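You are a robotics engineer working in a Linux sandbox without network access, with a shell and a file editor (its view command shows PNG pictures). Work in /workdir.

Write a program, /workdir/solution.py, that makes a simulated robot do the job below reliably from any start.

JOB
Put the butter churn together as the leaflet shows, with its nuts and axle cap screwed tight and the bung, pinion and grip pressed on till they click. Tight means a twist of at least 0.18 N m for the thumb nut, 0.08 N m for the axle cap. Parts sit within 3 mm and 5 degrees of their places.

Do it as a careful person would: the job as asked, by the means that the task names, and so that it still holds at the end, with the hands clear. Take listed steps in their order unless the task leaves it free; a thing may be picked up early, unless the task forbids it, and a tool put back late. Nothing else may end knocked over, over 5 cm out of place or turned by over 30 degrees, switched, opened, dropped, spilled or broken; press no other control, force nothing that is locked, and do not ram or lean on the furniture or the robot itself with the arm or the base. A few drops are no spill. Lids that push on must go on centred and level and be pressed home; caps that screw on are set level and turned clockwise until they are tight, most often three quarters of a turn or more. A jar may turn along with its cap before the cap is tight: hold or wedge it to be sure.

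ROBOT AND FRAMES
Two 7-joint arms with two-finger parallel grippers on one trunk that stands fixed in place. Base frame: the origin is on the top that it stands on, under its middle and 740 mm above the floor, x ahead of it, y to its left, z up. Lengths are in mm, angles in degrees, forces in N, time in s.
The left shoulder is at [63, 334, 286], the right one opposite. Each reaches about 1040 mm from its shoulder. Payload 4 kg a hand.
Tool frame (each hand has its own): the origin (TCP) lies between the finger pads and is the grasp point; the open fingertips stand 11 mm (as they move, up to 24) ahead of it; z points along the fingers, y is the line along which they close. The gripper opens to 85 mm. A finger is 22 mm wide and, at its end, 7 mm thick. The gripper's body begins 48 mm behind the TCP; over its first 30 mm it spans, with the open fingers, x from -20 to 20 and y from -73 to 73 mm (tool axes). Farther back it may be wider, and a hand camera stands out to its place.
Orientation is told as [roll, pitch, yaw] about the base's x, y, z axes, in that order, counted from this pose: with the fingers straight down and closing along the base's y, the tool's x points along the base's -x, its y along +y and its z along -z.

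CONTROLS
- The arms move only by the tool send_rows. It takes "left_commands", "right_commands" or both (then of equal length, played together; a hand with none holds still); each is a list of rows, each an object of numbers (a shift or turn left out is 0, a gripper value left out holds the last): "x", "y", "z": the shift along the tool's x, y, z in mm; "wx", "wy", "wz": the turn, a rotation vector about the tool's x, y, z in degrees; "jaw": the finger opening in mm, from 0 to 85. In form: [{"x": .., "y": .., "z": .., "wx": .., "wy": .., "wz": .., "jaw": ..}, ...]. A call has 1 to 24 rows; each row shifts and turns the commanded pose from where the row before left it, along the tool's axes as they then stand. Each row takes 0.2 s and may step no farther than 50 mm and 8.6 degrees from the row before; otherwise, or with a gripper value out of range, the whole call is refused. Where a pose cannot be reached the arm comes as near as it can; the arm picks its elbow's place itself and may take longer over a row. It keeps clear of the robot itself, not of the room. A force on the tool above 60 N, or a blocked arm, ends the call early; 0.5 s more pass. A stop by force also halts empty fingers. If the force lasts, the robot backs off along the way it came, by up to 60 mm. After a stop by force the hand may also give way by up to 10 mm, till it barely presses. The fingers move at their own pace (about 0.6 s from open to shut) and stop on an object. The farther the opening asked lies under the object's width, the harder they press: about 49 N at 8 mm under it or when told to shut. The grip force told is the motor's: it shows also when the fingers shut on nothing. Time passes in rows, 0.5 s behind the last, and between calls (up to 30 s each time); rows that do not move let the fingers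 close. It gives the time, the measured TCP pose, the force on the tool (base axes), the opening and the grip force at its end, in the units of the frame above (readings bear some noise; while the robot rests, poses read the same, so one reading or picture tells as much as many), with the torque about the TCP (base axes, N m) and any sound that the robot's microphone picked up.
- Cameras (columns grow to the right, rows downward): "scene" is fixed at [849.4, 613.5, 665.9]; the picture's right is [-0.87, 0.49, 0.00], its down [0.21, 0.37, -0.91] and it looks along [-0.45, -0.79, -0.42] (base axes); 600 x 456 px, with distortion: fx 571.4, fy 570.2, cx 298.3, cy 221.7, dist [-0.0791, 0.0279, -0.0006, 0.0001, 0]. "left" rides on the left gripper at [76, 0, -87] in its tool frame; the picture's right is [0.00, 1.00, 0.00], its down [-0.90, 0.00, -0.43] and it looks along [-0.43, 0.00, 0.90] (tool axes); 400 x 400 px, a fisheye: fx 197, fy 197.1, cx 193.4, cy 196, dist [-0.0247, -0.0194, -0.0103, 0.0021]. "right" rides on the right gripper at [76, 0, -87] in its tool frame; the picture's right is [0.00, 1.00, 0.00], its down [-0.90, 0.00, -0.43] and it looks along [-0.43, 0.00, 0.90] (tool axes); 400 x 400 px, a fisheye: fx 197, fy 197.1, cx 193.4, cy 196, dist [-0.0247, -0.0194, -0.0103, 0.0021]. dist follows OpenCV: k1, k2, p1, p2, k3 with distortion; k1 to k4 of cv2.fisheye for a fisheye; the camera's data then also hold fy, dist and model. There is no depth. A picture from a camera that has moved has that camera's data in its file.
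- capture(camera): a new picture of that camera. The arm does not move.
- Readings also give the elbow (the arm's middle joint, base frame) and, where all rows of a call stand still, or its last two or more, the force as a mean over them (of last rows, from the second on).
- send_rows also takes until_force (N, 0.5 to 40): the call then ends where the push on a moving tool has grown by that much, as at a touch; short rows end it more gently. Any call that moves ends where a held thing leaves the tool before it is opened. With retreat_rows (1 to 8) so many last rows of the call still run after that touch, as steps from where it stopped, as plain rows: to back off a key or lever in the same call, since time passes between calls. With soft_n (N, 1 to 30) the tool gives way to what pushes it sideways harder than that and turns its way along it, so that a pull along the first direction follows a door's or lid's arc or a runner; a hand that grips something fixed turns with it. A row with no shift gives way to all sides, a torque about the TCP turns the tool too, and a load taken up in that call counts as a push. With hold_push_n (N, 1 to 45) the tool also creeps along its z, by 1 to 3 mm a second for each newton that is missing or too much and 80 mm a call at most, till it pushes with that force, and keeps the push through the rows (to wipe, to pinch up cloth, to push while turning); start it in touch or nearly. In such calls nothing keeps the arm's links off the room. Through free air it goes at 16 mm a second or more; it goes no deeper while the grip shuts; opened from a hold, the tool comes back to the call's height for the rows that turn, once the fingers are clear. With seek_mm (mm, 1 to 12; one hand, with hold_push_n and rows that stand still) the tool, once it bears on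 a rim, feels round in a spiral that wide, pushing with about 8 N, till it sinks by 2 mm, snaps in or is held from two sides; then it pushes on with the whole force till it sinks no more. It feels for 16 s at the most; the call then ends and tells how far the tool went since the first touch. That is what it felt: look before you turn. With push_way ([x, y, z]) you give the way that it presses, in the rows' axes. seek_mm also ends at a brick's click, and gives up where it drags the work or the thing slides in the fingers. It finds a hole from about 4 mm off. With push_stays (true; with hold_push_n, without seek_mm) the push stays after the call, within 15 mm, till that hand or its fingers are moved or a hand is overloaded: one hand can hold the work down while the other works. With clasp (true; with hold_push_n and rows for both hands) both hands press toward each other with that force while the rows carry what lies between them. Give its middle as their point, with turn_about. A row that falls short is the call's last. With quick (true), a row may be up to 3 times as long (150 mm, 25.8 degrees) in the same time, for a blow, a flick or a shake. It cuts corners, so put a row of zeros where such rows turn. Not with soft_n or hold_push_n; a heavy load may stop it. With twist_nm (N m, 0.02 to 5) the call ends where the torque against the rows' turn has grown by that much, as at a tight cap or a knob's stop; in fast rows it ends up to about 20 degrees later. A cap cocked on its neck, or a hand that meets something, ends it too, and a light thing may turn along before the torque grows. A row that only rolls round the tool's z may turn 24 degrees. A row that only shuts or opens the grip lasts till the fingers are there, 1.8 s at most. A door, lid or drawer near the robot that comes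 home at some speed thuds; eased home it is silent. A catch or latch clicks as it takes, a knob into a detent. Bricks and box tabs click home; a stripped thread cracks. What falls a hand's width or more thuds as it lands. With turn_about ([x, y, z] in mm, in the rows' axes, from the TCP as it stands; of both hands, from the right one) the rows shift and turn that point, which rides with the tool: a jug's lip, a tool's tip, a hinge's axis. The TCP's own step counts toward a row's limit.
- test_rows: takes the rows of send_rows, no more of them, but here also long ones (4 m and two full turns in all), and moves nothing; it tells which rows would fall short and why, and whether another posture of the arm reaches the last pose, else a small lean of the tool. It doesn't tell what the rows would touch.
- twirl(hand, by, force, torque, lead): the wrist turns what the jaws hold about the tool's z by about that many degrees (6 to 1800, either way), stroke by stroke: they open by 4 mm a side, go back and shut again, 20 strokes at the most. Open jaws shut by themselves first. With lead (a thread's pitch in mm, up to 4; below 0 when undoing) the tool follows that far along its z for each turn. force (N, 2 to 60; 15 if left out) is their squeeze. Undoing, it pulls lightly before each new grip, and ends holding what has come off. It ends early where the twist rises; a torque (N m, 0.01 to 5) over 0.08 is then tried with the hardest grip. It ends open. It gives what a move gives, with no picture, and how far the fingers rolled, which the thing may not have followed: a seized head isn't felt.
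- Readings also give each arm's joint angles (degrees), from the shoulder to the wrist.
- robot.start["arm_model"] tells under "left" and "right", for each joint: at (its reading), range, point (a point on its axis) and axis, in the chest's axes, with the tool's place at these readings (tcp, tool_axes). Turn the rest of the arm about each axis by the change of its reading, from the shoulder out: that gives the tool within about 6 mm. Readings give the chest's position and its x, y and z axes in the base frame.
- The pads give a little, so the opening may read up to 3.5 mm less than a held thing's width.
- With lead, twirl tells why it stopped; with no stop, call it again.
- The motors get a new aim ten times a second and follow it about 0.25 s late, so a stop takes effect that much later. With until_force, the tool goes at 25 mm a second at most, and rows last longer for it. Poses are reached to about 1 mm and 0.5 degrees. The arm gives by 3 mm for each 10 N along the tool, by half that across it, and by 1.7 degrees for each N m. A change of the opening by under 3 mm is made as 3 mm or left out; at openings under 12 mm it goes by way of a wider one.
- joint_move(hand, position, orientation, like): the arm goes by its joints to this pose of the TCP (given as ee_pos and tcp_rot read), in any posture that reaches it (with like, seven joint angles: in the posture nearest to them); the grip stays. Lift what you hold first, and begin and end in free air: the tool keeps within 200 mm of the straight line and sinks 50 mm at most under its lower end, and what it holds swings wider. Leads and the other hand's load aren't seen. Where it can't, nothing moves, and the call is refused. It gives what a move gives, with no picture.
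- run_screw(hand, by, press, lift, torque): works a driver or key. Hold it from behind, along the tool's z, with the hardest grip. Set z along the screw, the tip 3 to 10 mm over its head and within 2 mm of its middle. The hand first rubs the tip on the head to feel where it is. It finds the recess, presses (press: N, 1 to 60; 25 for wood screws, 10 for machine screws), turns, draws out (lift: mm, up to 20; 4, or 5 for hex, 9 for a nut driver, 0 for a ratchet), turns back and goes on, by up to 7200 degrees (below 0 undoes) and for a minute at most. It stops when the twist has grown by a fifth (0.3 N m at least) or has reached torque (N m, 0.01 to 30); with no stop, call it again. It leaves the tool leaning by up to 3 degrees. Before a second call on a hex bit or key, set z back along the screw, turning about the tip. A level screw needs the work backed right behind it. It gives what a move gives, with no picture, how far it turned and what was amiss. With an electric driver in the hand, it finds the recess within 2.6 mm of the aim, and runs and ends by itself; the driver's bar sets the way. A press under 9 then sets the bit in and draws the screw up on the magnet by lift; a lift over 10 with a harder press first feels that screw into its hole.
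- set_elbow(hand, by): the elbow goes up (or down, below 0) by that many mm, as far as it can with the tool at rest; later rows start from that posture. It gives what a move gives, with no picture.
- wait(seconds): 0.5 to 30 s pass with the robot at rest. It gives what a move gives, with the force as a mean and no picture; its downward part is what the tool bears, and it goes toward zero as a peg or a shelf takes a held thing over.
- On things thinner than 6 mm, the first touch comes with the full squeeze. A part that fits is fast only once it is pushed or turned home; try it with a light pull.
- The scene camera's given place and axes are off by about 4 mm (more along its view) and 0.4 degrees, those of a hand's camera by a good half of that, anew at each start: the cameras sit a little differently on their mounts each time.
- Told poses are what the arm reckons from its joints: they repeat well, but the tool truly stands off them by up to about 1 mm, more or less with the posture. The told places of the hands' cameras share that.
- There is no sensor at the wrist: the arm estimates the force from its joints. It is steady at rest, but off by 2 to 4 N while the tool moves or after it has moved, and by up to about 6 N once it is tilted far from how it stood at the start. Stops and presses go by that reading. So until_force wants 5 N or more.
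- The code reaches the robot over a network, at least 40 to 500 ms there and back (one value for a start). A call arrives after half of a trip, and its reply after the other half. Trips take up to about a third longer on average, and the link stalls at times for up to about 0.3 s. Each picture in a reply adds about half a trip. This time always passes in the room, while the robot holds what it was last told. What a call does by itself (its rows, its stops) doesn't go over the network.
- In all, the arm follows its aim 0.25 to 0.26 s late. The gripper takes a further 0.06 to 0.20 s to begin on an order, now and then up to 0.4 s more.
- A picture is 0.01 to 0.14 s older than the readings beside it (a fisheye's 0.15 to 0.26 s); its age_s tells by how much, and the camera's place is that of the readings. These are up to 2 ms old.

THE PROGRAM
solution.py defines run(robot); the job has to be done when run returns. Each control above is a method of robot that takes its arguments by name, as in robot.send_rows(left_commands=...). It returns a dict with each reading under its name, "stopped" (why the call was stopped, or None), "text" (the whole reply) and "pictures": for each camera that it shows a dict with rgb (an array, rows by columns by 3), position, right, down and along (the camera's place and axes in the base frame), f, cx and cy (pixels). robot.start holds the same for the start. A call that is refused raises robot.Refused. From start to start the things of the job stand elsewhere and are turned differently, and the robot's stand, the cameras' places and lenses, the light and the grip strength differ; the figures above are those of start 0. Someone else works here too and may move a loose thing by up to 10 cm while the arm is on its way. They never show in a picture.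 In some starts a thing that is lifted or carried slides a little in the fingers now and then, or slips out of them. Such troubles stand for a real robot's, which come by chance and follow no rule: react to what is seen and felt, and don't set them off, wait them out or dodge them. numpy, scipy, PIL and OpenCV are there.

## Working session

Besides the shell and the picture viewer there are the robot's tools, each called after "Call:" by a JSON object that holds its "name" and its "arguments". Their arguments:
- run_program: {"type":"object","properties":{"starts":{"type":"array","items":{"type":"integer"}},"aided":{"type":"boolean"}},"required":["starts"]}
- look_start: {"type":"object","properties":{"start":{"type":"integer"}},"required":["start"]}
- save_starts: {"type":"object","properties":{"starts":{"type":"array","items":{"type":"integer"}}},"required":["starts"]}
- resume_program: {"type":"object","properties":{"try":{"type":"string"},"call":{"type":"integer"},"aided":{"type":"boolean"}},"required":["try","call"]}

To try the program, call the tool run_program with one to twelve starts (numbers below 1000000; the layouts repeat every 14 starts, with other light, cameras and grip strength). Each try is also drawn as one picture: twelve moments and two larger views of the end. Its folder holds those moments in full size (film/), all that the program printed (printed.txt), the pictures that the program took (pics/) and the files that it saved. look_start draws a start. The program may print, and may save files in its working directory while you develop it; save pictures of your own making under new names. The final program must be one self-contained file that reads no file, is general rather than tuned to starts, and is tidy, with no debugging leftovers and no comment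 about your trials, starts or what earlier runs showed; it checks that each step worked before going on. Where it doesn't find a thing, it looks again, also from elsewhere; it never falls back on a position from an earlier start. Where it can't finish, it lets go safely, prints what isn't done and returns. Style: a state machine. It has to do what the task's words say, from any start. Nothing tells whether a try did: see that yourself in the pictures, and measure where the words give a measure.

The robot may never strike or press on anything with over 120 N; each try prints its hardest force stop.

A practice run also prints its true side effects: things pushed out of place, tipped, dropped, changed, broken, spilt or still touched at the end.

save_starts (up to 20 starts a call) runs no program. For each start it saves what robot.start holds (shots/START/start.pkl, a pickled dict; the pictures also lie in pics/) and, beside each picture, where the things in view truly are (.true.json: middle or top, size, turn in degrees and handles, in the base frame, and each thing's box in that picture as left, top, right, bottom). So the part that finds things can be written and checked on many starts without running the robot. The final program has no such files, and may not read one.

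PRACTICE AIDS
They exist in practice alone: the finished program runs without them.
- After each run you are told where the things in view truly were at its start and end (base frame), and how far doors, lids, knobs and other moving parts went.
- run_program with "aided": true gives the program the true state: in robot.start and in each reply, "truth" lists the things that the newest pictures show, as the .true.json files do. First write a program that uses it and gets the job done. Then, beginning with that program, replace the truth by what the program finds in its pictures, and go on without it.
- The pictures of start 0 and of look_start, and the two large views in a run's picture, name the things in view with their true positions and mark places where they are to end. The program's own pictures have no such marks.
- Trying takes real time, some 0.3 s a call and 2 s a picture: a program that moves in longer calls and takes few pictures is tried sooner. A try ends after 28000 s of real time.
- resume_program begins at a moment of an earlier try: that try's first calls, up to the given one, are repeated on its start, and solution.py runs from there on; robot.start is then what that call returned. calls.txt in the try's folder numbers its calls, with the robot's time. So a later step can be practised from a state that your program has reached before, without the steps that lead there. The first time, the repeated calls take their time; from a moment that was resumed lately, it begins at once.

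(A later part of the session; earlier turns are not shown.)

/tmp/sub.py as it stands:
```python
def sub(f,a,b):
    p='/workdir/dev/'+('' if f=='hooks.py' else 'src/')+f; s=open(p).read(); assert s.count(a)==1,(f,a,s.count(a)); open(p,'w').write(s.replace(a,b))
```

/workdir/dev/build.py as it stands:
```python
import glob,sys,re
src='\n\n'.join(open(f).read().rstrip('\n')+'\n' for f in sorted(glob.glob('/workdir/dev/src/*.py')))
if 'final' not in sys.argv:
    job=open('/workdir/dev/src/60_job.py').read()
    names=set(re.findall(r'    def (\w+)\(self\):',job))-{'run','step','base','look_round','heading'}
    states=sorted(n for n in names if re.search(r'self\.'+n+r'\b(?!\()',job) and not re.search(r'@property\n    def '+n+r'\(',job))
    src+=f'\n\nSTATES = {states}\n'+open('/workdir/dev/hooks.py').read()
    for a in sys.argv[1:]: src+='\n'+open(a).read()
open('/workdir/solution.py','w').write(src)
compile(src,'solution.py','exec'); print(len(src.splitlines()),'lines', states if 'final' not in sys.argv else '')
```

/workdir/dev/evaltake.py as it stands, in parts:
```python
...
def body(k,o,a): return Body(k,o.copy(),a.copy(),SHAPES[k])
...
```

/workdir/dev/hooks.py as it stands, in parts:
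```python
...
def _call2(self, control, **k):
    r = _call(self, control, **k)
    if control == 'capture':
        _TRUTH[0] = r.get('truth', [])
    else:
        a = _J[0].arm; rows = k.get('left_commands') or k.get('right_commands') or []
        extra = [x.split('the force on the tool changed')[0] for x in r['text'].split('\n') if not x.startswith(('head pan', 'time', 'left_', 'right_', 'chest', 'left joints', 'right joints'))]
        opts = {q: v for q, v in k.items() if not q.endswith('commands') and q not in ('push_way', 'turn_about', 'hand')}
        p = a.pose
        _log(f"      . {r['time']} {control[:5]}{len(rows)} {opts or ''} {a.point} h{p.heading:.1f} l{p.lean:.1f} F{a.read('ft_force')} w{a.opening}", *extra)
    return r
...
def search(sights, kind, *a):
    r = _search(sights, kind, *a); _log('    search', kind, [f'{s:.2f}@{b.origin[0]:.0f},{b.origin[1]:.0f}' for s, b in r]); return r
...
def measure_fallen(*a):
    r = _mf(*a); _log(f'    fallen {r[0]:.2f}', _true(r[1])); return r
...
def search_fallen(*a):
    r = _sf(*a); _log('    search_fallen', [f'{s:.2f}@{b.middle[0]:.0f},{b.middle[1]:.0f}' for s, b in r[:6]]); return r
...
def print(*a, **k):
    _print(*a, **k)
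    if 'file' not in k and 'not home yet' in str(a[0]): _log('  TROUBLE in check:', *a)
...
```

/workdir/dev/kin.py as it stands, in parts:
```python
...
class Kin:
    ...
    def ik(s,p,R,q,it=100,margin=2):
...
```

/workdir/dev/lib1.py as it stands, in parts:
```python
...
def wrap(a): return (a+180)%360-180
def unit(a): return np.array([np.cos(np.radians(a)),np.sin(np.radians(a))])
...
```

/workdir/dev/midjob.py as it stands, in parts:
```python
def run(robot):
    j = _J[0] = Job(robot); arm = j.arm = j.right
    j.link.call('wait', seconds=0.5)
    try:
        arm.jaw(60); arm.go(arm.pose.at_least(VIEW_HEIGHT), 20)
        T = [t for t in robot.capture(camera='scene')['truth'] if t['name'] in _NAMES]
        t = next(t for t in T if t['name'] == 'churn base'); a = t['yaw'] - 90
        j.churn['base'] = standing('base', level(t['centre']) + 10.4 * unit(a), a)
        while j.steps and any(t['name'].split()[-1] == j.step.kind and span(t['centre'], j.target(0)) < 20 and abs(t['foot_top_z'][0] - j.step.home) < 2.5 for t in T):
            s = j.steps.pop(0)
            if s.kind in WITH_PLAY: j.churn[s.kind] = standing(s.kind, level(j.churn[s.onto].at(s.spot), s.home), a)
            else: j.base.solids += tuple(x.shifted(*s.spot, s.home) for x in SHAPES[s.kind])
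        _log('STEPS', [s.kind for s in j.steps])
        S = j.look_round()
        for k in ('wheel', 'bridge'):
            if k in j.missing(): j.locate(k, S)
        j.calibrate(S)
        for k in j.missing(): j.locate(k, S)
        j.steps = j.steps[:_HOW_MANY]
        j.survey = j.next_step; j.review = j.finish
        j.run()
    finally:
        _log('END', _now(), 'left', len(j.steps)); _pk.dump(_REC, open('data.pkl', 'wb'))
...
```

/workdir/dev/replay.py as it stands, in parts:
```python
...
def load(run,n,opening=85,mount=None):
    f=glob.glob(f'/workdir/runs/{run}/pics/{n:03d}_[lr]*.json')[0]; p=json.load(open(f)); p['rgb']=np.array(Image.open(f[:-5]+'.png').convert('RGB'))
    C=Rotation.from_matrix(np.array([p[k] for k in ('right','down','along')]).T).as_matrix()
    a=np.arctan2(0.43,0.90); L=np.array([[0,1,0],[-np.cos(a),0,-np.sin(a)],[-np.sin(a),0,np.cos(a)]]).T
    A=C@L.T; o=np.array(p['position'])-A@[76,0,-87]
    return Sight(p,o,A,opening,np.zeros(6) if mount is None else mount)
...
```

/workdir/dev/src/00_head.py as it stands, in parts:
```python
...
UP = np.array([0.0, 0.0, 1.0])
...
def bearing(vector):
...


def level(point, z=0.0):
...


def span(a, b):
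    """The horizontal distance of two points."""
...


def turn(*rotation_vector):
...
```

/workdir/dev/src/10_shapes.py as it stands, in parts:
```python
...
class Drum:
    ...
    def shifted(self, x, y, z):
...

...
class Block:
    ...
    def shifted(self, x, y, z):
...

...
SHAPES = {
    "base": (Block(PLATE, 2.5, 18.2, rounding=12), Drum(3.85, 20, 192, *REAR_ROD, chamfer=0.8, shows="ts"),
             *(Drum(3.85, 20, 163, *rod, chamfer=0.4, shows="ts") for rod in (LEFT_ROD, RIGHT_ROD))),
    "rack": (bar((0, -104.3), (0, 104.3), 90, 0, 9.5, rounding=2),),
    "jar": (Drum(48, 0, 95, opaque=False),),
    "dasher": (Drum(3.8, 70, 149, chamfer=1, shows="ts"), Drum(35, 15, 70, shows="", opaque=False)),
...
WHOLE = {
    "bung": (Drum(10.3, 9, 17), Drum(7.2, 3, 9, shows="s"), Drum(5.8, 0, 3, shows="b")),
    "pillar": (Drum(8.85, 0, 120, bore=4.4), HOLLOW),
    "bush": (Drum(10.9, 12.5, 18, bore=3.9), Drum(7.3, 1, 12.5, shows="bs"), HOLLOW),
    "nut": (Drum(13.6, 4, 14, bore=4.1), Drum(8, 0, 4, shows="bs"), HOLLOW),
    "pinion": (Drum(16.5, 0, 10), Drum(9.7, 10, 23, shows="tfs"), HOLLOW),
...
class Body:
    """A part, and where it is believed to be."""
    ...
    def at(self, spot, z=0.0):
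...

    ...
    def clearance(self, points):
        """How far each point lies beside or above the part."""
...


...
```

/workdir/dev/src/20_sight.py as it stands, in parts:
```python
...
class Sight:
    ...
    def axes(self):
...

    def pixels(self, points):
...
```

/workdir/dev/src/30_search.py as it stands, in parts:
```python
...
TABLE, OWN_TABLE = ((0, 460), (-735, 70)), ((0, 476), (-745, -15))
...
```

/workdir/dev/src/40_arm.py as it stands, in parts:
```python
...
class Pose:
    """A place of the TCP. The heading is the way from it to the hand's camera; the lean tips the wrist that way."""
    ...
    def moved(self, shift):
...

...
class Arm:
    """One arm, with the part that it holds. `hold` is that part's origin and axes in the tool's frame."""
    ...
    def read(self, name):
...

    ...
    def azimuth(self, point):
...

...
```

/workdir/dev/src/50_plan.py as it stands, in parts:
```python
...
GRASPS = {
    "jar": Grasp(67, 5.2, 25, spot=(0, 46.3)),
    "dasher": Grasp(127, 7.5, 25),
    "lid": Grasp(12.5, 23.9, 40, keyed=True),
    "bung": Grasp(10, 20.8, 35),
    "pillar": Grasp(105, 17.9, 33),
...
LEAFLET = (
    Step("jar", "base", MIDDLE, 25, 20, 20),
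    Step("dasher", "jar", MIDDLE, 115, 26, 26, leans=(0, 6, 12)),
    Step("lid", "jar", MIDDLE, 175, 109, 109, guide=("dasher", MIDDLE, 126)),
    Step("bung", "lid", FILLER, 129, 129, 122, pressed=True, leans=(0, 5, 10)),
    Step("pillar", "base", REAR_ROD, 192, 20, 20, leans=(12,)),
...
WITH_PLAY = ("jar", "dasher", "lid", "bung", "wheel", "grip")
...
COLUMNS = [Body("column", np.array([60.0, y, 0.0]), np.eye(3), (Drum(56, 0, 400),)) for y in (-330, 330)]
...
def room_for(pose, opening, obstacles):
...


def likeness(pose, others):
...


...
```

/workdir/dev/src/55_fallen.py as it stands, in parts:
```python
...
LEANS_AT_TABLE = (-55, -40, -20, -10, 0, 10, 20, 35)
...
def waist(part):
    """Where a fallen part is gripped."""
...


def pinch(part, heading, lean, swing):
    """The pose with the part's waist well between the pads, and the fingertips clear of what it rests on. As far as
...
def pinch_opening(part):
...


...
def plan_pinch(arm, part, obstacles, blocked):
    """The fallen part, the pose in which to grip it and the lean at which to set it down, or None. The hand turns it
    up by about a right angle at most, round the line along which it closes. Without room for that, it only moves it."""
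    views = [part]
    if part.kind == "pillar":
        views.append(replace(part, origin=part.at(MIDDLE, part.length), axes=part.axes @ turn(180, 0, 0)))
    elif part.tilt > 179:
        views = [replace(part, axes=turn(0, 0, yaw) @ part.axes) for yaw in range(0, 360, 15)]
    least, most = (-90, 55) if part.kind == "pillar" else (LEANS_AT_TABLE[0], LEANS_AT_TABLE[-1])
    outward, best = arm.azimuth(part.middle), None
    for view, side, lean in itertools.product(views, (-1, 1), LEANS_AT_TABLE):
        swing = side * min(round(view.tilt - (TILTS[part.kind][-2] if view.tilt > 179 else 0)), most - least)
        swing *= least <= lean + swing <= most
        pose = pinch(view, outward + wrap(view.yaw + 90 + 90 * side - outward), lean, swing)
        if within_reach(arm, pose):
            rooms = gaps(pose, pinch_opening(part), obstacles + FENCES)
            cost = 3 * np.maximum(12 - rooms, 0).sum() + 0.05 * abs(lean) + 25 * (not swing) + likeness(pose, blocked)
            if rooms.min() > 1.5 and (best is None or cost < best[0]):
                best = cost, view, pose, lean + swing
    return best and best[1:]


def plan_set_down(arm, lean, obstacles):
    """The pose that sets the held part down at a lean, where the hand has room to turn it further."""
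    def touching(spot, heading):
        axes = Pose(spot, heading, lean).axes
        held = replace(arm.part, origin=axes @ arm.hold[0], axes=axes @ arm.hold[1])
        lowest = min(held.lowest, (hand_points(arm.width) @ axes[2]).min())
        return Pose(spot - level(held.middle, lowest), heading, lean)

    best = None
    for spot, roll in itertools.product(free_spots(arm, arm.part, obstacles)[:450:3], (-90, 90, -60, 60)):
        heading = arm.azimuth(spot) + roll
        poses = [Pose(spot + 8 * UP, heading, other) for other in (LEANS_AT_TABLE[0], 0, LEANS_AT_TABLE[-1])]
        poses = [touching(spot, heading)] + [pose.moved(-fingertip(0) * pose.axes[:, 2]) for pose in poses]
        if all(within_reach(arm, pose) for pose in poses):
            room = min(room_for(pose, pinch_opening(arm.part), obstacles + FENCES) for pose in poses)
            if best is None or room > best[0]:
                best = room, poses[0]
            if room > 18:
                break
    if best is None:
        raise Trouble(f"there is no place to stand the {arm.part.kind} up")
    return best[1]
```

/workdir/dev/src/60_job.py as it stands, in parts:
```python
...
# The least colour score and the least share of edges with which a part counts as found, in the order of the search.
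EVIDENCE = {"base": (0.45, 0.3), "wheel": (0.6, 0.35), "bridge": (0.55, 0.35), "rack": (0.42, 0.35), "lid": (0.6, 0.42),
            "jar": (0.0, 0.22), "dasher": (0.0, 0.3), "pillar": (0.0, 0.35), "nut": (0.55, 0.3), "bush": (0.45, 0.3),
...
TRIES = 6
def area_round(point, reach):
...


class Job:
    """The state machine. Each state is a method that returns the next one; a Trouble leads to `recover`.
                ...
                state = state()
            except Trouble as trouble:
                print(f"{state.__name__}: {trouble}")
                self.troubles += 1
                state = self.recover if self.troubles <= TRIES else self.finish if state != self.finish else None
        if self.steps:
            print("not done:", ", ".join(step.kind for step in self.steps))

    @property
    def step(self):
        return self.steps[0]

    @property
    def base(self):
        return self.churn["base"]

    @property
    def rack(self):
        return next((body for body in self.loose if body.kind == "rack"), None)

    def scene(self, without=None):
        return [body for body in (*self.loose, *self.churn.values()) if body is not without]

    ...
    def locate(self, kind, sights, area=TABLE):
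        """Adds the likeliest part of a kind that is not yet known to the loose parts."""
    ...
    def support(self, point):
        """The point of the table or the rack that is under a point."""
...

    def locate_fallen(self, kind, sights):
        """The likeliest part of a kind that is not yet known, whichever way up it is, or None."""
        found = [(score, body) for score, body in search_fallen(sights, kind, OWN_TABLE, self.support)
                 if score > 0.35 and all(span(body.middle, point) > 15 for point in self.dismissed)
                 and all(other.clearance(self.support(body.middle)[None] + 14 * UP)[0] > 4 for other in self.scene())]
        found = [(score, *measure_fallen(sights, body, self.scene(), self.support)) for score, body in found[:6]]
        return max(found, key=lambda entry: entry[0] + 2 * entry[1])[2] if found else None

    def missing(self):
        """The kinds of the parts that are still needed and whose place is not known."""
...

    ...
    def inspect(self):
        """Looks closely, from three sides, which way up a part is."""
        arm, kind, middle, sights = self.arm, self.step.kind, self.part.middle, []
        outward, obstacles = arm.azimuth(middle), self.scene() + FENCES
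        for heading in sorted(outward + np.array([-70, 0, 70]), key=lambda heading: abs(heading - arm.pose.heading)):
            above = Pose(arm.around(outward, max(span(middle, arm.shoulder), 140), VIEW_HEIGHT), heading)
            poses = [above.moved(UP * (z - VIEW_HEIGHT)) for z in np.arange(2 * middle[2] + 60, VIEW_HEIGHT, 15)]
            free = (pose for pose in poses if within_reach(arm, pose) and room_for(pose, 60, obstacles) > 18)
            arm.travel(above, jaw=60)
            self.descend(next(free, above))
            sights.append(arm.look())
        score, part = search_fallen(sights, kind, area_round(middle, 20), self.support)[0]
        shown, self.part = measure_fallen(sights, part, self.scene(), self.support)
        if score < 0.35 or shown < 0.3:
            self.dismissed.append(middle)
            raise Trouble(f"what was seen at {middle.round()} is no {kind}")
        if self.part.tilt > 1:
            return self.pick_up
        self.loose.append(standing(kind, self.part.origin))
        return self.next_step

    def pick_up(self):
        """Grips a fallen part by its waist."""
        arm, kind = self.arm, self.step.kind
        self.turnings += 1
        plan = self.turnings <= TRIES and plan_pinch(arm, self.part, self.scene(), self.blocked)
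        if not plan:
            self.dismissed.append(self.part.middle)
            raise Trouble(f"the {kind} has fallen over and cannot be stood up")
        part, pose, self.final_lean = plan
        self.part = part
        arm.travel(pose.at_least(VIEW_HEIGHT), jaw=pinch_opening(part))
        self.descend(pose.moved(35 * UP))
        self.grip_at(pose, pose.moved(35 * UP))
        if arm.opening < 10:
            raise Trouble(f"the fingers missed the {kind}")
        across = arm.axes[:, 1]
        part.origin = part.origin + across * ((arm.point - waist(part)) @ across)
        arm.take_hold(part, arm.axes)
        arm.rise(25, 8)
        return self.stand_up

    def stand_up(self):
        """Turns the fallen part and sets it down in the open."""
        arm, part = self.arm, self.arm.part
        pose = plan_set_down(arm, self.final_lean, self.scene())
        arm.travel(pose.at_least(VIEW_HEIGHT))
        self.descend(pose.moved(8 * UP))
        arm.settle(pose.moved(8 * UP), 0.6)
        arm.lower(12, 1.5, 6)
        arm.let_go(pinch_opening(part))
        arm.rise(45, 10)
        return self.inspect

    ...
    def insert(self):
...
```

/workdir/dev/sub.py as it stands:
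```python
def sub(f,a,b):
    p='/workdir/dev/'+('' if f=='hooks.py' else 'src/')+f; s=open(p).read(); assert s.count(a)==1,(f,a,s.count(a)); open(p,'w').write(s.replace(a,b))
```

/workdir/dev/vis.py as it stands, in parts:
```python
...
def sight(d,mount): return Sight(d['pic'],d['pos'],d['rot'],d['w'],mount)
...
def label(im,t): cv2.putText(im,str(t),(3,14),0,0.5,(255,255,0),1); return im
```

```bash
cd /workdir; cat > dev/recs.py <<'EOF'
import sys; sys.path.insert(0,'/workdir/dev')
from replay import *
def recs(run): return [r for f in sorted(glob.glob(f'/workdir/runs/{run}/data*.pkl')) for r in pickle.load(open(f,'rb'))]
def crop(r,point,half=40,size=300):
    s=sight(r,r['mount']); c=s.pixels(np.array(point,float)); k=size/(2*half)
    M=np.array([[k,0,size/2-k*c[0]],[0,k,size/2-k*c[1]]]); return cv2.warpAffine(s.picture['rgb'],M,(size,size),flags=cv2.INTER_CUBIC)
def sheet(ims,cols,out='/workdir/pics/m.png'):
    ims=list(ims)
    while len(ims)%cols: ims.append(np.zeros_like(ims[0]))
    cv2.imwrite(out,np.vstack([np.hstack(ims[i:i+cols]) for i in range(0,len(ims),cols)])[...,::-1])
def job_at(r):
    j=Job.__new__(Job); j.steps=list(LEAFLET)[len(LEAFLET)-r['left']:]; j.dismissed=[]; j.blocked=[]; j.troubles=1; j.loose=[]; j.churn={}
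    done=LEAFLET[:len(LEAFLET)-r['left']]
    for k,o,a in r['scene']:
        b=Body(k,o.copy(),a.copy(),SHAPES[k])
        if k=='base' or (k in WITH_PLAY and any(s.kind==k for s in done)): j.churn[k]=b
        else: j.loose.append(b)
    for s in done:
        if s.kind not in WITH_PLAY: j.base.solids+=tuple(x.shifted(*s.spot,s.home) for x in SHAPES[s.kind])
    return j
EOF
python3 - <<'EOF'
import sys; sys.path.insert(0,'/workdir/dev')
from recs import *
ims=[]
for run,kind,tag,p,h in (('203','pinion','find',(354,-358,14),30),('201','bung','inspect',(273,-504,11),70),('204','bung','inspect',(219,-583,11),70),('211','bung','inspect',(48,-689,21),60),('207','lid','find',(285,-173,28),70),('205','dasher','find',(17,-492,21),90)):
    R=[r for r in recs('036_start'+run) if r['kind']==kind and r['tag']==tag]
    ims+=[label(crop(r,p,h,380),run) for r in R[:2]]
sheet(ims,4)
EOF
```

```text
(no output)
```

View /workdir/pics/m.png

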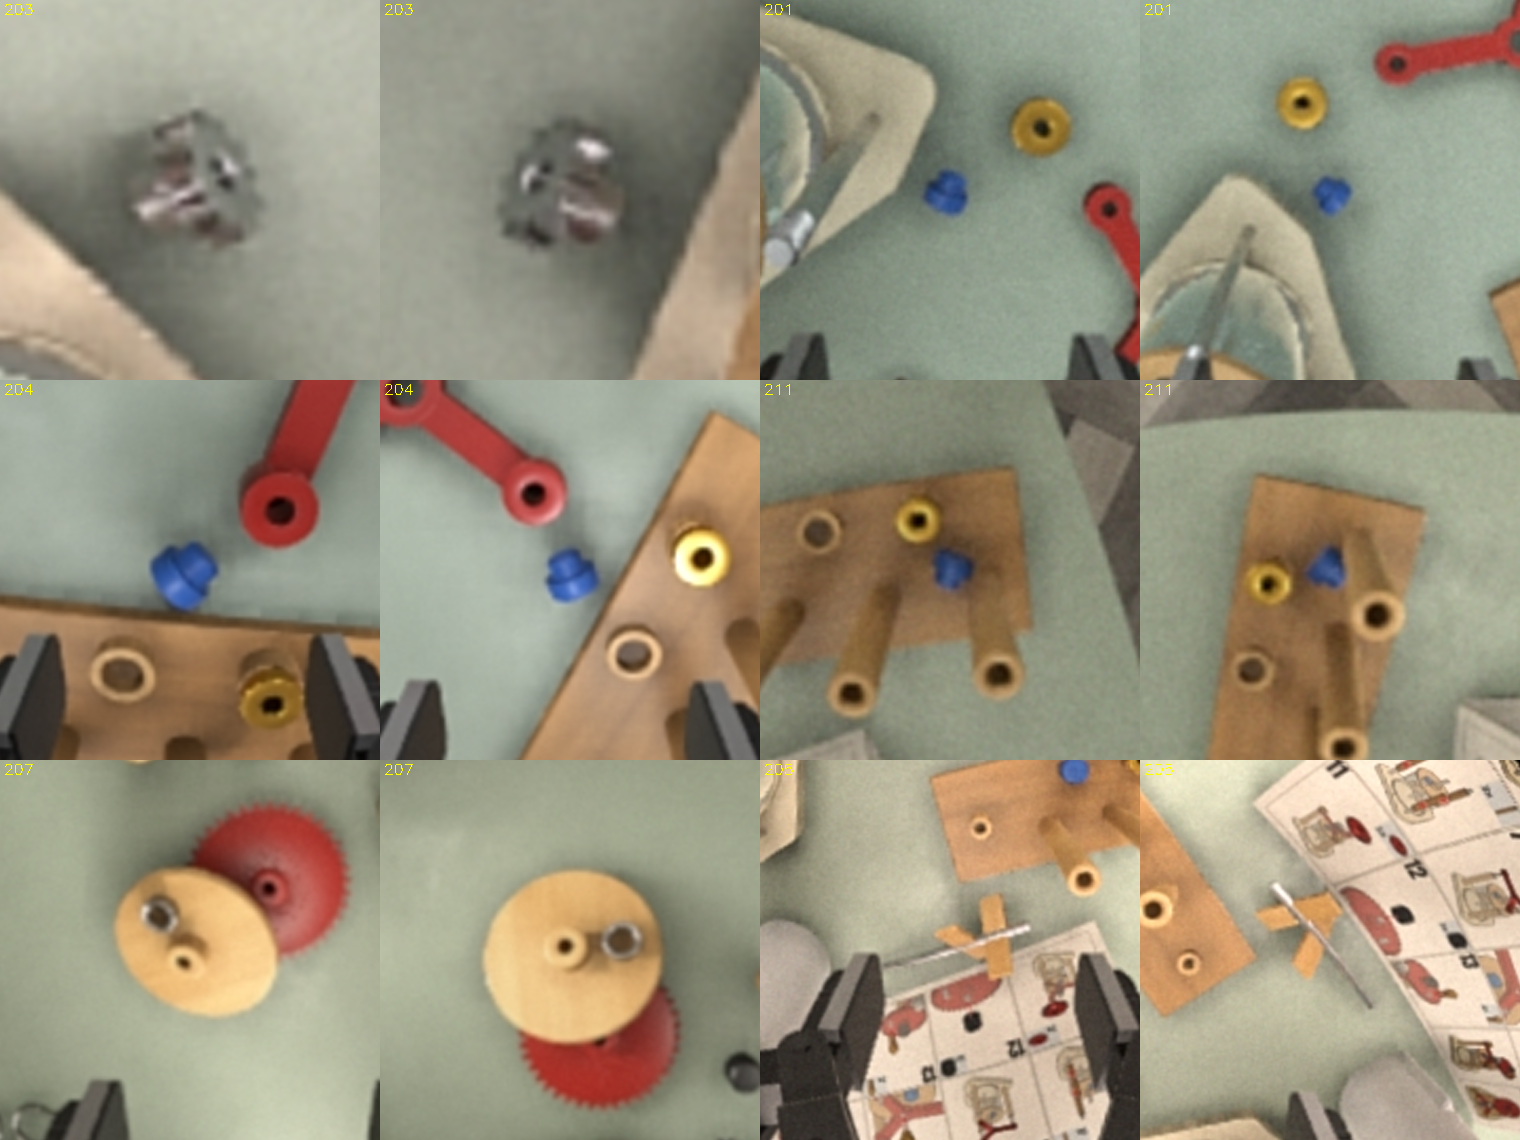

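```bash
cd /workdir; grep -h "out of reach" runs/036_*/log.txt | sed 's/.*approached as far as the arm can//' | sed 's/row [0-9]*//g' | cut -c1-160 | sort | uniq -c | sort -rn | head -8; grep -c "out of reach" runs/036_*/log.txt | tr '\n' ' '; cat dev/kin.py | head -60; python3 - <<'EOF'
import pickle,glob
f=sorted(glob.glob('/workdir/shots/*/start.pkl'))[0]
m=pickle.load(open(f,'rb'))['arm_model']['right']
print({k:v for k,v in m.items()} if not isinstance(m,dict) else str(m)[:1500])
EOF
```

```text
      8 :  (: joint 1, 7 at its end (1 is at the shoulder); short by 9.0 mm and 1.0 degrees)
      7 :  (: joint 1, 7 at its end (1 is at the shoulder); short by 12.0 mm and 1.0 degrees)
      6 :  (: joint 1, 7 at its end (1 is at the shoulder); short by 11.0 mm and 1.0 degrees)
      5 :  (: joint 1, 7 at its end (1 is at the shoulder); short by 13.0 mm and 1.0 degrees)
      3 :  (: joint 1, 7 at its end (1 is at the shoulder); short by 6.0 mm and 1.0 degrees)
      3 :  (: joint 1, 7 at its end (1 is at the shoulder); short by 6.0 mm and 0.0 degrees)
      3 :  (: joint 1, 7 at its end (1 is at the shoulder); short by 15.0 mm and 1.0 degrees)
      3 :  (: joint 1, 7 at its end (1 is at the shoulder); short by 14.0 mm and 1.0 degrees)
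runs/036_start200/log.txt:2 runs/036_start201/log.txt:1 runs/036_start202/log.txt:0 runs/036_start203/log.txt:0 runs/036_start204/log.txt:0 runs/036_start205/log.txt:1 runs/036_start206/log.txt:50 runs/036_start207/log.txt:1 runs/036_start208/log.txt:1 runs/036_start209/log.txt:1 runs/036_start210/log.txt:1 runs/036_start211/log.txt:1 import numpy as np
from scipy.spatial.transform import Rotation as Rot
R0=np.diag([-1.,1,-1])
def rot_of(rpy): return Rot.from_euler('xyz',rpy,degrees=True).as_matrix()@R0
def rpy_of(R): return Rot.from_matrix(R@R0.T).as_euler('xyz',degrees=True)
def axrot(a,t):
    x,y,z=a;c=np.cos(t);s=np.sin(t);C=1-c
    return np.array([[c+x*x*C,x*y*C-z*s,x*z*C+y*s],[y*x*C+z*s,c+y*y*C,y*z*C-x*s],[z*x*C-y*s,z*y*C+x*s,c+z*z*C]])
class Kin:
    def __init__(s,start,hand):
        m=start['arm_model'][hand]; A=np.array(start['chest axes']).T; o=np.array(start['chest position'])
        s.q0=np.array(m['at']); s.lim=np.array(m['range']); s.pt=np.array(m['point'])@A.T+o; s.ax=np.array(m['axis'])@A.T
        s.ax/=np.linalg.norm(s.ax,axis=1,keepdims=True)
        s.tcp=A@np.array(m['tcp'])+o; s.R=A@np.array(m['tool_axes']).T
    def fk(s,q):
        R=np.eye(3);t=np.zeros(3);P=[];A=[]
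        for i in range(7):
            P.append(R@s.pt[i]+t);A.append(R@s.ax[i])
            Ri=axrot(s.ax[i],np.radians(q[i]-s.q0[i])); t=t+R@(s.pt[i]-Ri@s.pt[i]); R=R@Ri
        return R@s.tcp+t,R@s.R,np.array(P),np.array(A)
    def ik(s,p,R,q,it=100,margin=2):
        q=np.array(q,float); lo=s.lim[:,0]+margin; hi=s.lim[:,1]-margin
        for _ in range(it):
            pp,RR,P,A=s.fk(q)
            e=np.r_[p-pp,300*Rot.from_matrix(R@RR.T).as_rotvec()]
            if np.linalg.norm(e)<0.05: break
            J=np.vstack([np.cross(A,pp-P).T,300*A.T])
            for k in range(3):
                d=J.T@np.linalg.solve(J@J.T+100*np.eye(6),e)
                b=((q<=lo+1e-6)&(d<0))|((q>=hi-1e-6)&(d>0))
                if not b.any(): break
                J[:,b]=0
            d=np.degrees(d); d*=min(1,15/max(abs(d).max(),1e-9)); q=np.clip(q+d,lo,hi)
        return q,np.linalg.norm(e)
{'at': [0.38, 15.96, 36.72, 95.6, -9.99, 71.73, -141.57], 'range': [[-175.0, 175.0], [-126.0, 126.0], [-175.0, 175.0], [2.0, 145.0], [-175.0, 175.0], [-117.0, 117.0], [-175.0, 175.0]], 'point': [[60.0, -330.0, -128.3], [60.0, -335.4, 0.0], [117.9, -341.4, 202.3], [179.4, -335.9, 403.5], [338.1, -453.7, 337.2], [417.0, -516.1, 304.0], [417.2, -516.0, 136.6]], 'axis': [[0.0, 0.0, 1.0], [-0.0066, 1.0, 0.0], [-0.275, -0.0018, -0.9615], [0.5696, 0.8053, -0.1644], [-0.744, 0.5902, 0.3132], [0.6216, 0.7833, 0.0004], [-0.0006, -0.0001, 1.0]], 'slides': [False, False, False, False, False, False, False], 'tcp': [417.3, -516.0, -5.5], 'tool_axes': [[-1.0, 0.0001, -0.0006], [0.0001, 1.0, 0.0001], [0.0006, 0.0001, -1.0]]}
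```

```bash
cd /workdir; cat > /tmp/t.py <<'EOF'
import sys; sys.path.insert(0,'/workdir/dev')
from recs import *
from kin import Kin
st=pickle.load(open(sorted(glob.glob('/workdir/shots/*/start.pkl'))[0],'rb')); K=Kin(st,'right')
arm=Arm(None,'right')
def roll(self,pose):
    wrist = pose.point - 309 * pose.axes[:, 2] - self.shoulder
    distance = np.linalg.norm(wrist)
    bend = np.degrees(np.arccos(np.clip((distance ** 2 - 78500) / (629 * distance),-1,1)))
    forearm = turn(*(bend * unit(bearing(wrist) + 90))) @ wrist
    about = pose.heading - self.azimuth(pose.point)
    return about + wrap(bearing(forearm @ pose.axes) - about), np.degrees(np.arccos(forearm@pose.axes[:,2]/distance))
for P in ((404,-265,47),(300,-600,20),(200,-560,20)):
  for lean in (-55,-40,-20,0,20,35,55):
    row=[]
    for r in (0,60,90,120):
        pose=Pose(np.array(P,float),arm.azimuth(np.array(P,float))+r,lean)
        j7,j6=roll(arm,pose)
        q=K.q0.copy(); q[2]=0;q[4]=0;q[6]=0; K.lim[2]=(-2.1,2.1); K.lim[6]=(-400,400)
        for t in np.linspace(0,1,12):
            p=Pose(pose.point,pose.heading-r*(1-t),lean*t); q,e=K.ik(p.point,p.axes,q)
        row.append(f'{j7:5.0f}/{q[6]:5.0f} j6 {j6:3.0f}/{q[5]:4.0f}'+('!' if e>1 else ' '))
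    print(P,lean,' |'.join(row))
EOF
python3 /tmp/t.py
```

```text
(404, -265, 47) -55  -180/   -1 j6 152/ -45! |  185/  185 j6  54/  54  |  166/  166 j6  65/  65  |  163/  163 j6  81/  81 
(404, -265, 47) -40  -180/   -0 j6  77/ -26! |  174/  174 j6  40/  40  |  159/  159 j6  52/  52  |  160/  160 j6  66/  66 
(404, -265, 47) -20  -180/    0 j6  14/ -12! |  137/  136 j6  22/  22  |  139/  139 j6  34/  34  |  150/  150 j6  44/  44 
(404, -265, 47) 0    -0/    0 j6  24/  24  |   60/   60 j6  24/  24  |   90/   90 j6  24/  24  |  120/  120 j6  24/  24 
(404, -265, 47) 20     0/    0 j6  54/  54  |   30/   30 j6  44/  44  |   41/   41 j6  34/  34  |   43/   44 j6  22/  22 
(404, -265, 47) 35     0/    0 j6  74/  74  |   22/   22 j6  60/  61  |   25/   25 j6  47/  47  |   12/   12 j6  36/  36 
(404, -265, 47) 55     0/    0 j6  98/  99  |   17/   17 j6  81/  81  |   14/   14 j6  65/  65  |   -5/   -5 j6  54/  54 
(300, -600, 20) -55   180/   26 j6 136/-115! |  188/  188 j6  54/  54  |  167/  167 j6  64/  64  |  163/  163 j6  80/  80 
(300, -600, 20) -40  -180/    0 j6  80/ -36! |  179/  179 j6  40/  40  |  161/  161 j6  50/  50  |  160/  160 j6  64/  64 
(300, -600, 20) -20  -180/    0 j6  19/ -19  |  146/  146 j6  21/  21  |  142/  142 j6  31/  31  |  151/  151 j6  42/  42 
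(300, -600, 20) 0    -0/    0 j6  20/  21  |   60/   60 j6  20/  21  |   90/   90 j6  20/  21  |  120/  120 j6  20/  21 
(300, -600, 20) 20    -0/    0 j6  51/  52  |   29/   29 j6  42/  42  |   38/   38 j6  31/  31  |   34/   35 j6  21/  21 
(300, -600, 20) 35     0/    0 j6  72/  73  |   21/   21 j6  59/  59  |   22/   23 j6  45/  45  |    6/    6 j6  35/  35 
(300, -600, 20) 55     0/    0 j6  99/  99  |   17/   17 j6  80/  80  |   13/   14 j6  64/  64  |   -8/   -8 j6  54/  54 
(200, -560, 20) -55     0/   92 j6 135/ -61! |  203/  203 j6  48/  48  |  178/  178 j6  57/  57  |  171/  171 j6  69/  70 
(200, -560, 20) -40  -180/   -1 j6 153/ -18! |  202/  197 j6  38/  38! |  175/  175 j6  43/  43  |  169/  169 j6  54/  54 
(200, -560, 20) -20  -180/   -2 j6  41/  -6! |  188/  172 j6  21/  20! |  164/  164 j6  23/  23  |  162/  162 j6  31/  31 
(200, -560, 20) 0    -0/    0 j6   8/   8  |   60/   60 j6   8/   8  |   90/   90 j6   8/   8  |  120/  120 j6   8/   8 
(200, -560, 20) 20    -0/    0 j6  39/  39  |   18/   19 j6  31/  31  |   16/   17 j6  23/  23  |   -8/    8 j6  21/  20!
(200, -560, 20) 35     0/    0 j6  59/  59  |   12/   13 j6  48/  48  |    7/    7 j6  38/  38  |  -20/  -12 j6  35/  34!
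(200, -560, 20) 55     0/    0 j6  83/  83  |    9/    9 j6  69/  70  |    2/    2 j6  57/  57  |  -23/  -23 j6  48/  48 
```

```bash
cd /workdir; grep -H "out of reach" runs/0{29,30,36}_*/log.txt | grep -v 036_start206 | sed 's/  */ /g; s/runs.//; s/.log.txt//; s/F\[.*approached as far as the arm can//' | sed 's/(row [0-9]*//; s/(1 is at the shoulder)//' | cut -c1-190 | awk 'NR%2==1' | head -24; grep -m3 "out of reach" runs/036_start206/log.txt | cut -c1-400
```

```text
029_start42: . 131.4 send_20 [ 246.1 -341.2 212.6] h0.7 l-0.2 : row 3 : joint 4 at its end ; short by 27.0 mm and 0.0 degrees)
029_start44: . 130.6 send_21 [ 246.5 -347.1 200. ] h-0.6 l-0.2 : row 2 : joint 4 at its end ; short by 10.0 mm and 0.0 degrees)
029_start46: . 128.2 send_21 [ 244.6 -346.9 196.9] h6.7 l0.1 : row 2 : joint 4 at its end ; short by 14.0 mm and 0.0 degrees)
029_start48: . 128.4 send_20 [ 253.6 -333.8 227.5] h0.5 l0.0 : row 3 : joint 4 at its end ; short by 13.0 mm and 0.0 degrees)
029_start52: . 132.9 send_20 [ 242.8 -338.8 222.3] h5.0 l-0.2 : row 3 : joint 4 at its end ; short by 17.0 mm and 0.0 degrees)
030_start14: . 138.4 send_19 [ 245.8 -339.6 221.5] h0.7 l-0.3 : row 2 : joint 4 at its end ; short by 19.0 mm and 0.0 degrees)
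030_start26: . 192.5 send_21 [ 246.1 -346.5 198.9] h-1.9 l0.0 : row 2 : joint 4 at its end ; short by 13.0 mm and 0.0 degrees)
030_start40: . 163.0 send_21 [ 240.9 -349. 195.3] h1.6 l-0.3 : row 2 : joint 4 at its end ; short by 15.0 mm and 0.0 degrees)
030_start54: . 173.9 send_20 [ 252.9 -343.4 195.5] h-6.5 l0.2 : row 2 : joint 4 at its end ; short by 15.0 mm and 0.0 degrees)
030_start56: . 151.2 send_20 [ 245.6 -339.8 222.2] h0.7 l-0.4 : row 3 : joint 4 at its end ; short by 17.0 mm and 0.0 degrees)
030_start58: . 133.3 send_20 [ 264. -338.8 205.9] h-10.5 l-0.2 : row 2 : joint 4 at its end ; short by 9.0 mm and 0.0 degrees)
036_start200: . 155.9 send_21 [ 244.4 -346.3 202.3] h6.0 l-0.4 : row 2 : joint 4 at its end ; short by 9.0 mm and 0.0 degrees)
036_start201: . 178.4 send_21 [ 238.4 -353. 184.4] h6.6 l-0.5 : row 2 : joint 4 at its end ; short by 28.0 mm and 0.0 degrees)
036_start207: . 153.9 send_20 [ 251. -343.1 203.6] h-4.9 l-0.4 : row 2 : joint 4 at its end ; short by 9.0 mm and 0.0 degrees)
036_start209: . 124.7 send_21 [ 254.8 -351.3 181.7] h4.0 l-0.4 : row 2 : joint 4 at its end ; short by 29.0 mm and 0.0 degrees)
036_start211: . 184.6 send_20 [ 244.2 -336.9 226.6] h3.0 l-0.3 : row 3 : joint 4 at its end ; short by 13.0 mm and 0.0 degrees)
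      . 192.9 send_20  [ 241.  -339.6  221.7] h5.7 l-0.3 F[-0.5  0.4 -1.1] w24.9 left hand out of reach, approached as far as the arm can: row 3 (row 3: joint 4 at its end (1 is at the shoulder); short by 18.0 mm and 0.0 degrees)
      . 2715.1 send_15 {'until_force': 10} [ 404.2 -264.7  112. ] h103.4 l-47.7 F[-2.2  0.9 -0.3] w19.6 right hand out of reach, approached as far as the arm can: row 3 (row 3: joint 1, 7 at its end (1 is at the shoulder); short by 6.0 mm and 0.0 degrees)
      . 2715.9 send_4  [ 405.8 -263.7  104.1] h103.4 l-47.3 F[-2.2  0.8  0.3] w19.6 right hand out of reach, approached as far as the arm can: row 1 (row 1: joint 1, 7 at its end (1 is at the shoulder); short by 9.0 mm and 1.0 degrees)
```

```bash
cd /workdir; cat > /tmp/e.py <<'EOF'
import sys; sys.path.insert(0,'/workdir/dev')
from sub import sub
sub('60_job.py','''EVIDENCE = {"base": (0.45, 0.3),''','''EVIDENCE = {"base": (0.25, 0.3),''')
sub('55_fallen.py','''    up by about a right angle at most, round the line along which it closes. Without room for that, it only moves it."""''',
'''    up by about a right angle at most, round the line along which it closes. Without room for that, it only moves it,
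    and may grip a stubby part askew to do so."""''')
sub('55_fallen.py','''    outward, best = arm.azimuth(part.middle), None
    for view, side, lean in itertools.product(views, (-1, 1), LEANS_AT_TABLE):
''','''    skews = range(-75, 91, 15) if part.length < 25 and part.tilt < 179 else (0,)
    outward, best = arm.azimuth(part.middle), None
    for view, side, skew, lean in itertools.product(views, (-1, 1), skews, LEANS_AT_TABLE):
''')
sub('55_fallen.py','''        swing *= least <= lean + swing <= most
        pose = pinch(view, outward + wrap(view.yaw + 90 + 90 * side - outward), lean, swing)
''','''        swing *= least <= lean + swing <= most and not skew
        pose = pinch(view, outward + wrap(view.yaw + 90 + 90 * side + skew - outward), lean, swing)
        pose = pose.moved(level(view.middle - waist(view)) * bool(skew))
''')
sub('55_fallen.py','''            cost = 3 * np.maximum(12 - rooms, 0).sum() + 0.05 * abs(lean) + 25 * (not swing) + likeness(pose, blocked)
''','''            cost = 3 * np.maximum(12 - rooms, 0).sum() + 0.05 * (abs(lean) + abs(skew)) + 25 * (not swing)
            cost += likeness(pose, blocked)
''')
sub('55_fallen.py','''def plan_set_down(arm, lean, obstacles):
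    """The pose that sets the held part down at a lean, where the hand has room to turn it further."""''','''def plan_set_down(arm, lean, side, obstacles):
    """The pose that sets the held part down at a lean, with the hand turned to one side, where it has room to turn
    the part further."""''')
sub('55_fallen.py','''(-90, 90, -60, 60)):
        heading = arm.azimuth(spot) + roll''','''(90, 60)):
        heading = arm.azimuth(spot) + side * roll''')
sub('60_job.py','plan_set_down(arm, self.final_lean, self.scene())','plan_set_down(arm, self.final_lean, (-1) ** self.troubles, self.scene())')
sub('60_job.py','''        found = [(score, body) for score, body in search_fallen(sights, kind, OWN_TABLE, self.support)
                 if score > 0.35 and all(span(body.middle, point) > 15 for point in self.dismissed)
                 and all(other.clearance(self.support(body.middle)[None] + 14 * UP)[0] > 4 for other in self.scene())]
''','''        others = self.scene() + COLUMNS
        found = [(score, body) for score, body in search_fallen(sights, kind, OWN_TABLE, self.support)
                 if score > self.faintest and all(span(body.middle, point) > 15 for point in self.dismissed)
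                 and all(other.clearance(self.support(body.middle)[None] + 14 * UP)[0] > 4 for other in others)]
''')
sub('60_job.py','''    def scene(self, without=None):''','''    @property
    def faintest(self):
        """The least colour score with which a fallen part is looked at. Bare steel may mirror the table."""
        return 0.35 if self.troubles < 2 else 0.17

    def scene(self, without=None):''')
sub('60_job.py','if score < 0.35 or shown < 0.3:','if score < self.faintest or shown < 0.3:')
sub('60_job.py','''        """Grips a fallen part by its waist."""
        arm, kind = self.arm, self.step.kind
        self.turnings += 1
        plan = self.turnings <= TRIES and plan_pinch(arm, self.part, self.scene(), self.blocked)
        if not plan:
''','''        """Grips a fallen part by its waist. A loose part that leaves no room for that is first set aside."""
        arm, kind = self.arm, self.step.kind
        self.turnings += 1
        plan = self.turnings <= TRIES and plan_pinch(arm, self.part, self.scene(), self.blocked)
        if plan is None:
            near = [other for other in self.loose if other.kind in GRASPS and span(other.origin, self.part.middle) < 99]
            for other in sorted(near, key=lambda other: span(other.origin, self.part.middle)):
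                if plan_pinch(arm, self.part, self.scene(other), self.blocked):
                    self.part, self.clearing = other, True
                    return self.take
        if not plan:
''')
sub('hooks.py',"w{a.opening}\", *extra)","w{a.opening} q{a.read('joint angles')[[0, 2, 4, 6]].round().astype(int).tolist()}\", *extra)")
EOF
python3 /tmp/e.py; cat > /tmp/t.py <<'EOF'
import sys; sys.path.insert(0,'/workdir/dev')
from recs import *
import time
arm=Arm(None,'right')
for run in ('201','204','211'):
    A=recs('036_start'+run); i=[i for i,r in enumerate(A) if r['kind']=='bung' and r['tag']=='inspect'][:3]
    j=job_at(A[i[0]]); S=[sight(A[k],A[k]['mount']) for k in i]; k,o,a=A[i[0]]['part']; m=Body(k,o,a,WHOLE[k]).middle
    sc,part=search_fallen(S,k,area_round(m,20),j.support)[0]; sh,part=measure_fallen(S,part,j.scene(),j.support)
    t=time.time(); p=plan_pinch(arm,part,j.scene(),[]); print(run,sh,part.middle,part.tilt,part.yaw,p and (p[1],p[2],room_for(p[1],pinch_opening(part),j.scene())),time.time()-t)
    if not p:
        for o in j.loose:
            if span(o.origin,part.middle)<99:
                p=plan_pinch(arm,part,j.scene(o),[]); print('  without',o.kind,o.origin,p and p[1:])
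A=recs('036_start203'); I=[i for i,r in enumerate(A) if r['kind']=='pinion' and r['tag']=='find']
for n in range(0,len(I),7):
    j=job_at(A[I[n]]); j.troubles=2; S=[sight(A[k],A[k]['mount']) for k in I[n:n+7]]
    import vis
    mf=vis.measure_fallen
    def m2(*a):
        r=mf(*a); print('   ',round(r[0],2),r[1].middle,r[1].tilt); return r
    vis.measure_fallen=m2; b=j.locate_fallen('pinion',S); vis.measure_fallen=mf; print(b.middle,b.tilt)
    if n>7: break
EOF
python3 /tmp/t.py
```

```text
201 0.5396647009856437 [ 272.56 -502.48   10.3 ] 89.99999999999999 -171.5654796975212 (Pose(point=array([ 272.89, -504.68,   28.11]), heading=-81.56547969752121, lean=20), 20, np.float64(5.389479341595006)) 0.23055481910705566
204 0.6382413872098958 [ 219.06 -582.59   10.3 ] 89.99999999999999 142.99639945553741 (Pose(point=array([ 221.84, -583.71,   26.8 ]), heading=-22.003600544462607, lean=0), 0, np.float64(2.1976486153720387)) 0.24614167213439941
211 0.5989885059630329 [  50.25 -690.07   20.8 ] 89.99999999999999 -175.93119500628688 None 0.27248716354370117
  without rack [  66.84 -626.24    0.  ] None
  without pillar [  31.81 -700.93   10.  ] (Pose(point=array([  58.16, -691.6 ,   38.18]), heading=-190.93119500628688, lean=-40), -40)
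  without pillar [  44.52 -650.1    10.  ] (Pose(point=array([  57.87, -687.44,   38.18]), heading=-160.93119500628688, lean=-40), -40)
  without pillar [  57.39 -599.39   10.  ] None
  without bush [  79.19 -685.02   11.  ] None
    0.35 [ 478.21 -642.14   11.5 ] 180.0
    0.32 [ 479.67 -454.97   14.4 ] 123.00000000000001
    0.52 [ 354.45 -356.97   14.4 ] 123.00000000000003
    0.28 [ 472.58 -485.05   16.5 ] 89.99999999999999
    0.36 [ 478.47 -641.51   11.5 ] 180.0
    0.26 [ 475.99 -388.45   16.5 ] 89.99999999999999
[ 354.45 -356.97   14.4 ] 123.00000000000003
    0.56 [ 354.01 -357.25   14.4 ] 122.99999999999999
    0.4 [ 477.4  -724.79   16.5 ] 89.99999999999999
    0.35 [ 477.64 -690.38   14.4 ] 123.00000000000001
    0.37 [ 479.37 -720.46   14.4 ] 123.00000000000003
    0.26 [ 483.64 -444.61   14.4 ] 123.00000000000001
    0.32 [ 472.57 -506.8    16.5 ] 89.99999999999999
[ 354.01 -357.25   14.4 ] 122.99999999999999
    0.52 [ 354.22 -356.78   14.4 ] 123.00000000000001
    0.37 [ 477.28 -690.55   16.5 ] 89.99999999999999
    0.3 [ 476.38 -533.73   14.4 ] 123.00000000000001
    0.35 [ 478.41 -685.68   16.5 ] 89.99999999999999
    0.24 [ 478.36 -405.2    11.5 ] 180.0
    0.52 [ 354.19 -356.83   14.4 ] 123.00000000000001
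[ 354.22 -356.78   14.4 ] 123.00000000000001
```

```bash
cd /workdir; python3 - <<'EOF'
import re
s=open('/workdir/dev/midjob.py').read()
s=s.replace("for k in j.missing(): j.locate(k, S)\n","for k in j.missing():\n            if k != j.step.kind: j.locate(k, S)\n        j.troubles = 1\n")
open('/workdir/dev/midjob.py','w').write(s)
for run,kind in (('201','bung'),('204','bung'),('211','bung'),('203','pinion'),('206','grip'),('205','dasher'),('207','lid')):
    L=open(f'/workdir/runs/036_start{run}/log.txt').read(); t=float(re.search(rf'FORCED DROP {kind}.*?\nfind {kind} t=([\d.]+)',L,re.S).group(1))
    print(run,kind,[l for l in open(f'/workdir/runs/036_start{run}/calls.txt') if float(l.split()[1])<=t+0.05][-1].strip())
EOF
python3 dev/build.py dev/midjob.py | cut -c1-12
```

```text
201 bung 224 354.9 s send_rows
204 bung 219 326.0 s send_rows
211 bung 226 336.4 s send_rows
203 pinion 677 1454.1 s send_rows
206 grip 1278 2595.2 s send_rows
205 dasher 141 240.9 s send_rows
207 lid 198 348.0 s send_rows
1858 lines [
```

Call:
{"name": "resume_program", "arguments": {"try": "036_start204", "call": 219, "aided": true}}

```text
start 204: the program ran to its end; ended at 653 s after 186 calls; force stops 0; side effects: none; picture: runs/037_start204/film.png
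truly, at the start (base frame, mm): churn base middle [210.0, -345.0, 96.0], turned 90.0 degrees; churn jar middle [83.0, -178.0, 48.0], turned 67.0 degrees; paddle dasher middle [142.0, -494.0, 85.0], turned 142.0 degrees; churn lid middle [153.0, -41.0, 13.0], turned 98.0 degrees; pillar middle [145.0, -650.0, 70.0], turned 97.0 degrees; pillar middle [139.0, -599.0, 70.0], turned 97.0 degrees; pillar middle [133.0, -547.0, 70.0], turned 97.0 degrees; gear bridge middle [298.0, -611.0, 10.0], turned 82.0 degrees; bearing bush middle [184.0, -620.0, 20.0], turned 97.0 degrees; gear wheel middle [275.0, -186.0, 12.0], turned 93.0 degrees; filler bung middle [178.0, -568.0, 20.0], turned 97.0 degrees; thumb nut middle [323.0, -477.0, 7.0], turned 95.0 degrees; thumb nut middle [336.0, -287.0, 7.0], turned 58.0 degrees; pinion middle [400.0, -279.0, 12.0], turned 111.0 degrees; axle cap middle [378.0, -224.0, 10.0], turned 85.0 degrees; crank grip middle [307.0, -68.0, 20.0], turned 56.0 degrees
truly, at the end (base frame, mm): churn base middle [257.0, -335.0, 96.0], turned 80.0 degrees; churn jar middle [267.0, -337.0, 68.0], turned 144.0 degrees; paddle dasher middle [267.0, -337.0, 101.0], turned -167.0 degrees; churn lid middle [267.0, -337.0, 122.0], turned 80.0 degrees; pillar middle [145.0, -650.0, 70.0], turned 97.0 degrees; pillar middle [139.0, -599.0, 70.0], turned 97.0 degrees; pillar middle [133.0, -547.0, 70.0], turned 97.0 degrees; gear bridge middle [298.0, -611.0, 10.0], turned 82.0 degrees; bearing bush middle [184.0, -620.0, 20.0], turned 97.0 degrees; gear wheel middle [275.0, -186.0, 12.0], turned 93.0 degrees; filler bung middle [296.0, -343.0, 131.0], turned -89.0 degrees; thumb nut middle [323.0, -477.0, 7.0], turned 95.0 degrees; thumb nut middle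 [390.0, -350.0, 7.0], turned 45.0 degrees; pinion middle [400.0, -279.0, 12.0], turned 111.0 degrees; axle cap middle [378.0, -224.0, 10.0], turned 85.0 degrees; crank grip middle [307.0, -68.0, 20.0], turned 56.0 degrees
```

Call:
{"name": "resume_program", "arguments": {"try": "036_start211", "call": 226, "aided": true}}

```text
start 211: the program ran to its end; ended at 655 s after 251 calls; force stops 0; side effects: none; picture: runs/038_start211/film.png
truly, at the start (base frame, mm): churn base middle [209.0, -387.0, 96.0], turned 93.0 degrees; churn jar middle [110.0, -191.0, 48.0], turned 95.0 degrees; paddle dasher middle [86.0, -553.0, 85.0], turned 121.0 degrees; churn lid middle [245.0, -103.0, 13.0], turned 88.0 degrees; pillar middle [33.0, -700.0, 70.0], turned 76.0 degrees; pillar middle [46.0, -650.0, 70.0], turned 76.0 degrees; pillar middle [59.0, -599.0, 70.0], turned 76.0 degrees; gear bridge middle [362.0, -648.0, 10.0], turned 96.0 degrees; bearing bush middle [80.0, -685.0, 20.0], turned 76.0 degrees; gear wheel middle [295.0, -230.0, 12.0], turned 90.0 degrees; filler bung middle [93.0, -635.0, 20.0], turned 76.0 degrees; thumb nut middle [336.0, -489.0, 7.0], turned 79.0 degrees; thumb nut middle [364.0, -332.0, 7.0], turned 104.0 degrees; pinion middle [418.0, -427.0, 12.0], turned 89.0 degrees; axle cap middle [412.0, -359.0, 10.0], turned 76.0 degrees; crank grip middle [395.0, -216.0, 20.0], turned 104.0 degrees
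truly, at the end (base frame, mm): churn base middle [237.0, -384.0, 96.0], turned 93.0 degrees; churn jar middle [247.0, -384.0, 68.0], turned -177.0 degrees; paddle dasher middle [247.0, -384.0, 101.0], turned -153.0 degrees; churn lid middle [248.0, -384.0, 122.0], turned 93.0 degrees; pillar middle [200.0, -678.0, 60.0], turned 109.0 degrees; pillar middle [47.0, -643.0, 70.0], turned 76.0 degrees; pillar middle [61.0, -593.0, 70.0], turned 75.0 degrees; gear bridge middle [362.0, -648.0, 10.0], turned 96.0 degrees; bearing bush middle [81.0, -679.0, 20.0], turned 66.0 degrees; gear wheel middle [295.0, -230.0, 12.0], turned 90.0 degrees; filler bung middle [51.0, -679.0, 20.0], turned -126.0 degrees; thumb nut middle [400.0, -489.0, 7.0], turned 83.0 degrees; thumb nut middle [364.0, -332.0, 7.0], turned 104.0 degrees; pinion middle [418.0, -427.0, 12.0], turned 89.0 degrees; axle cap middle [412.0, -359.0, 10.0], turned 76.0 degrees; crank grip middle [395.0, -216.0, 20.0], turned 104.0 degrees
find: the bung is not to be seen
find: the bung is not to be seen
find: the bung is not to be seen
take: the fingers read 0.0 mm on the bung
not done: bung
```

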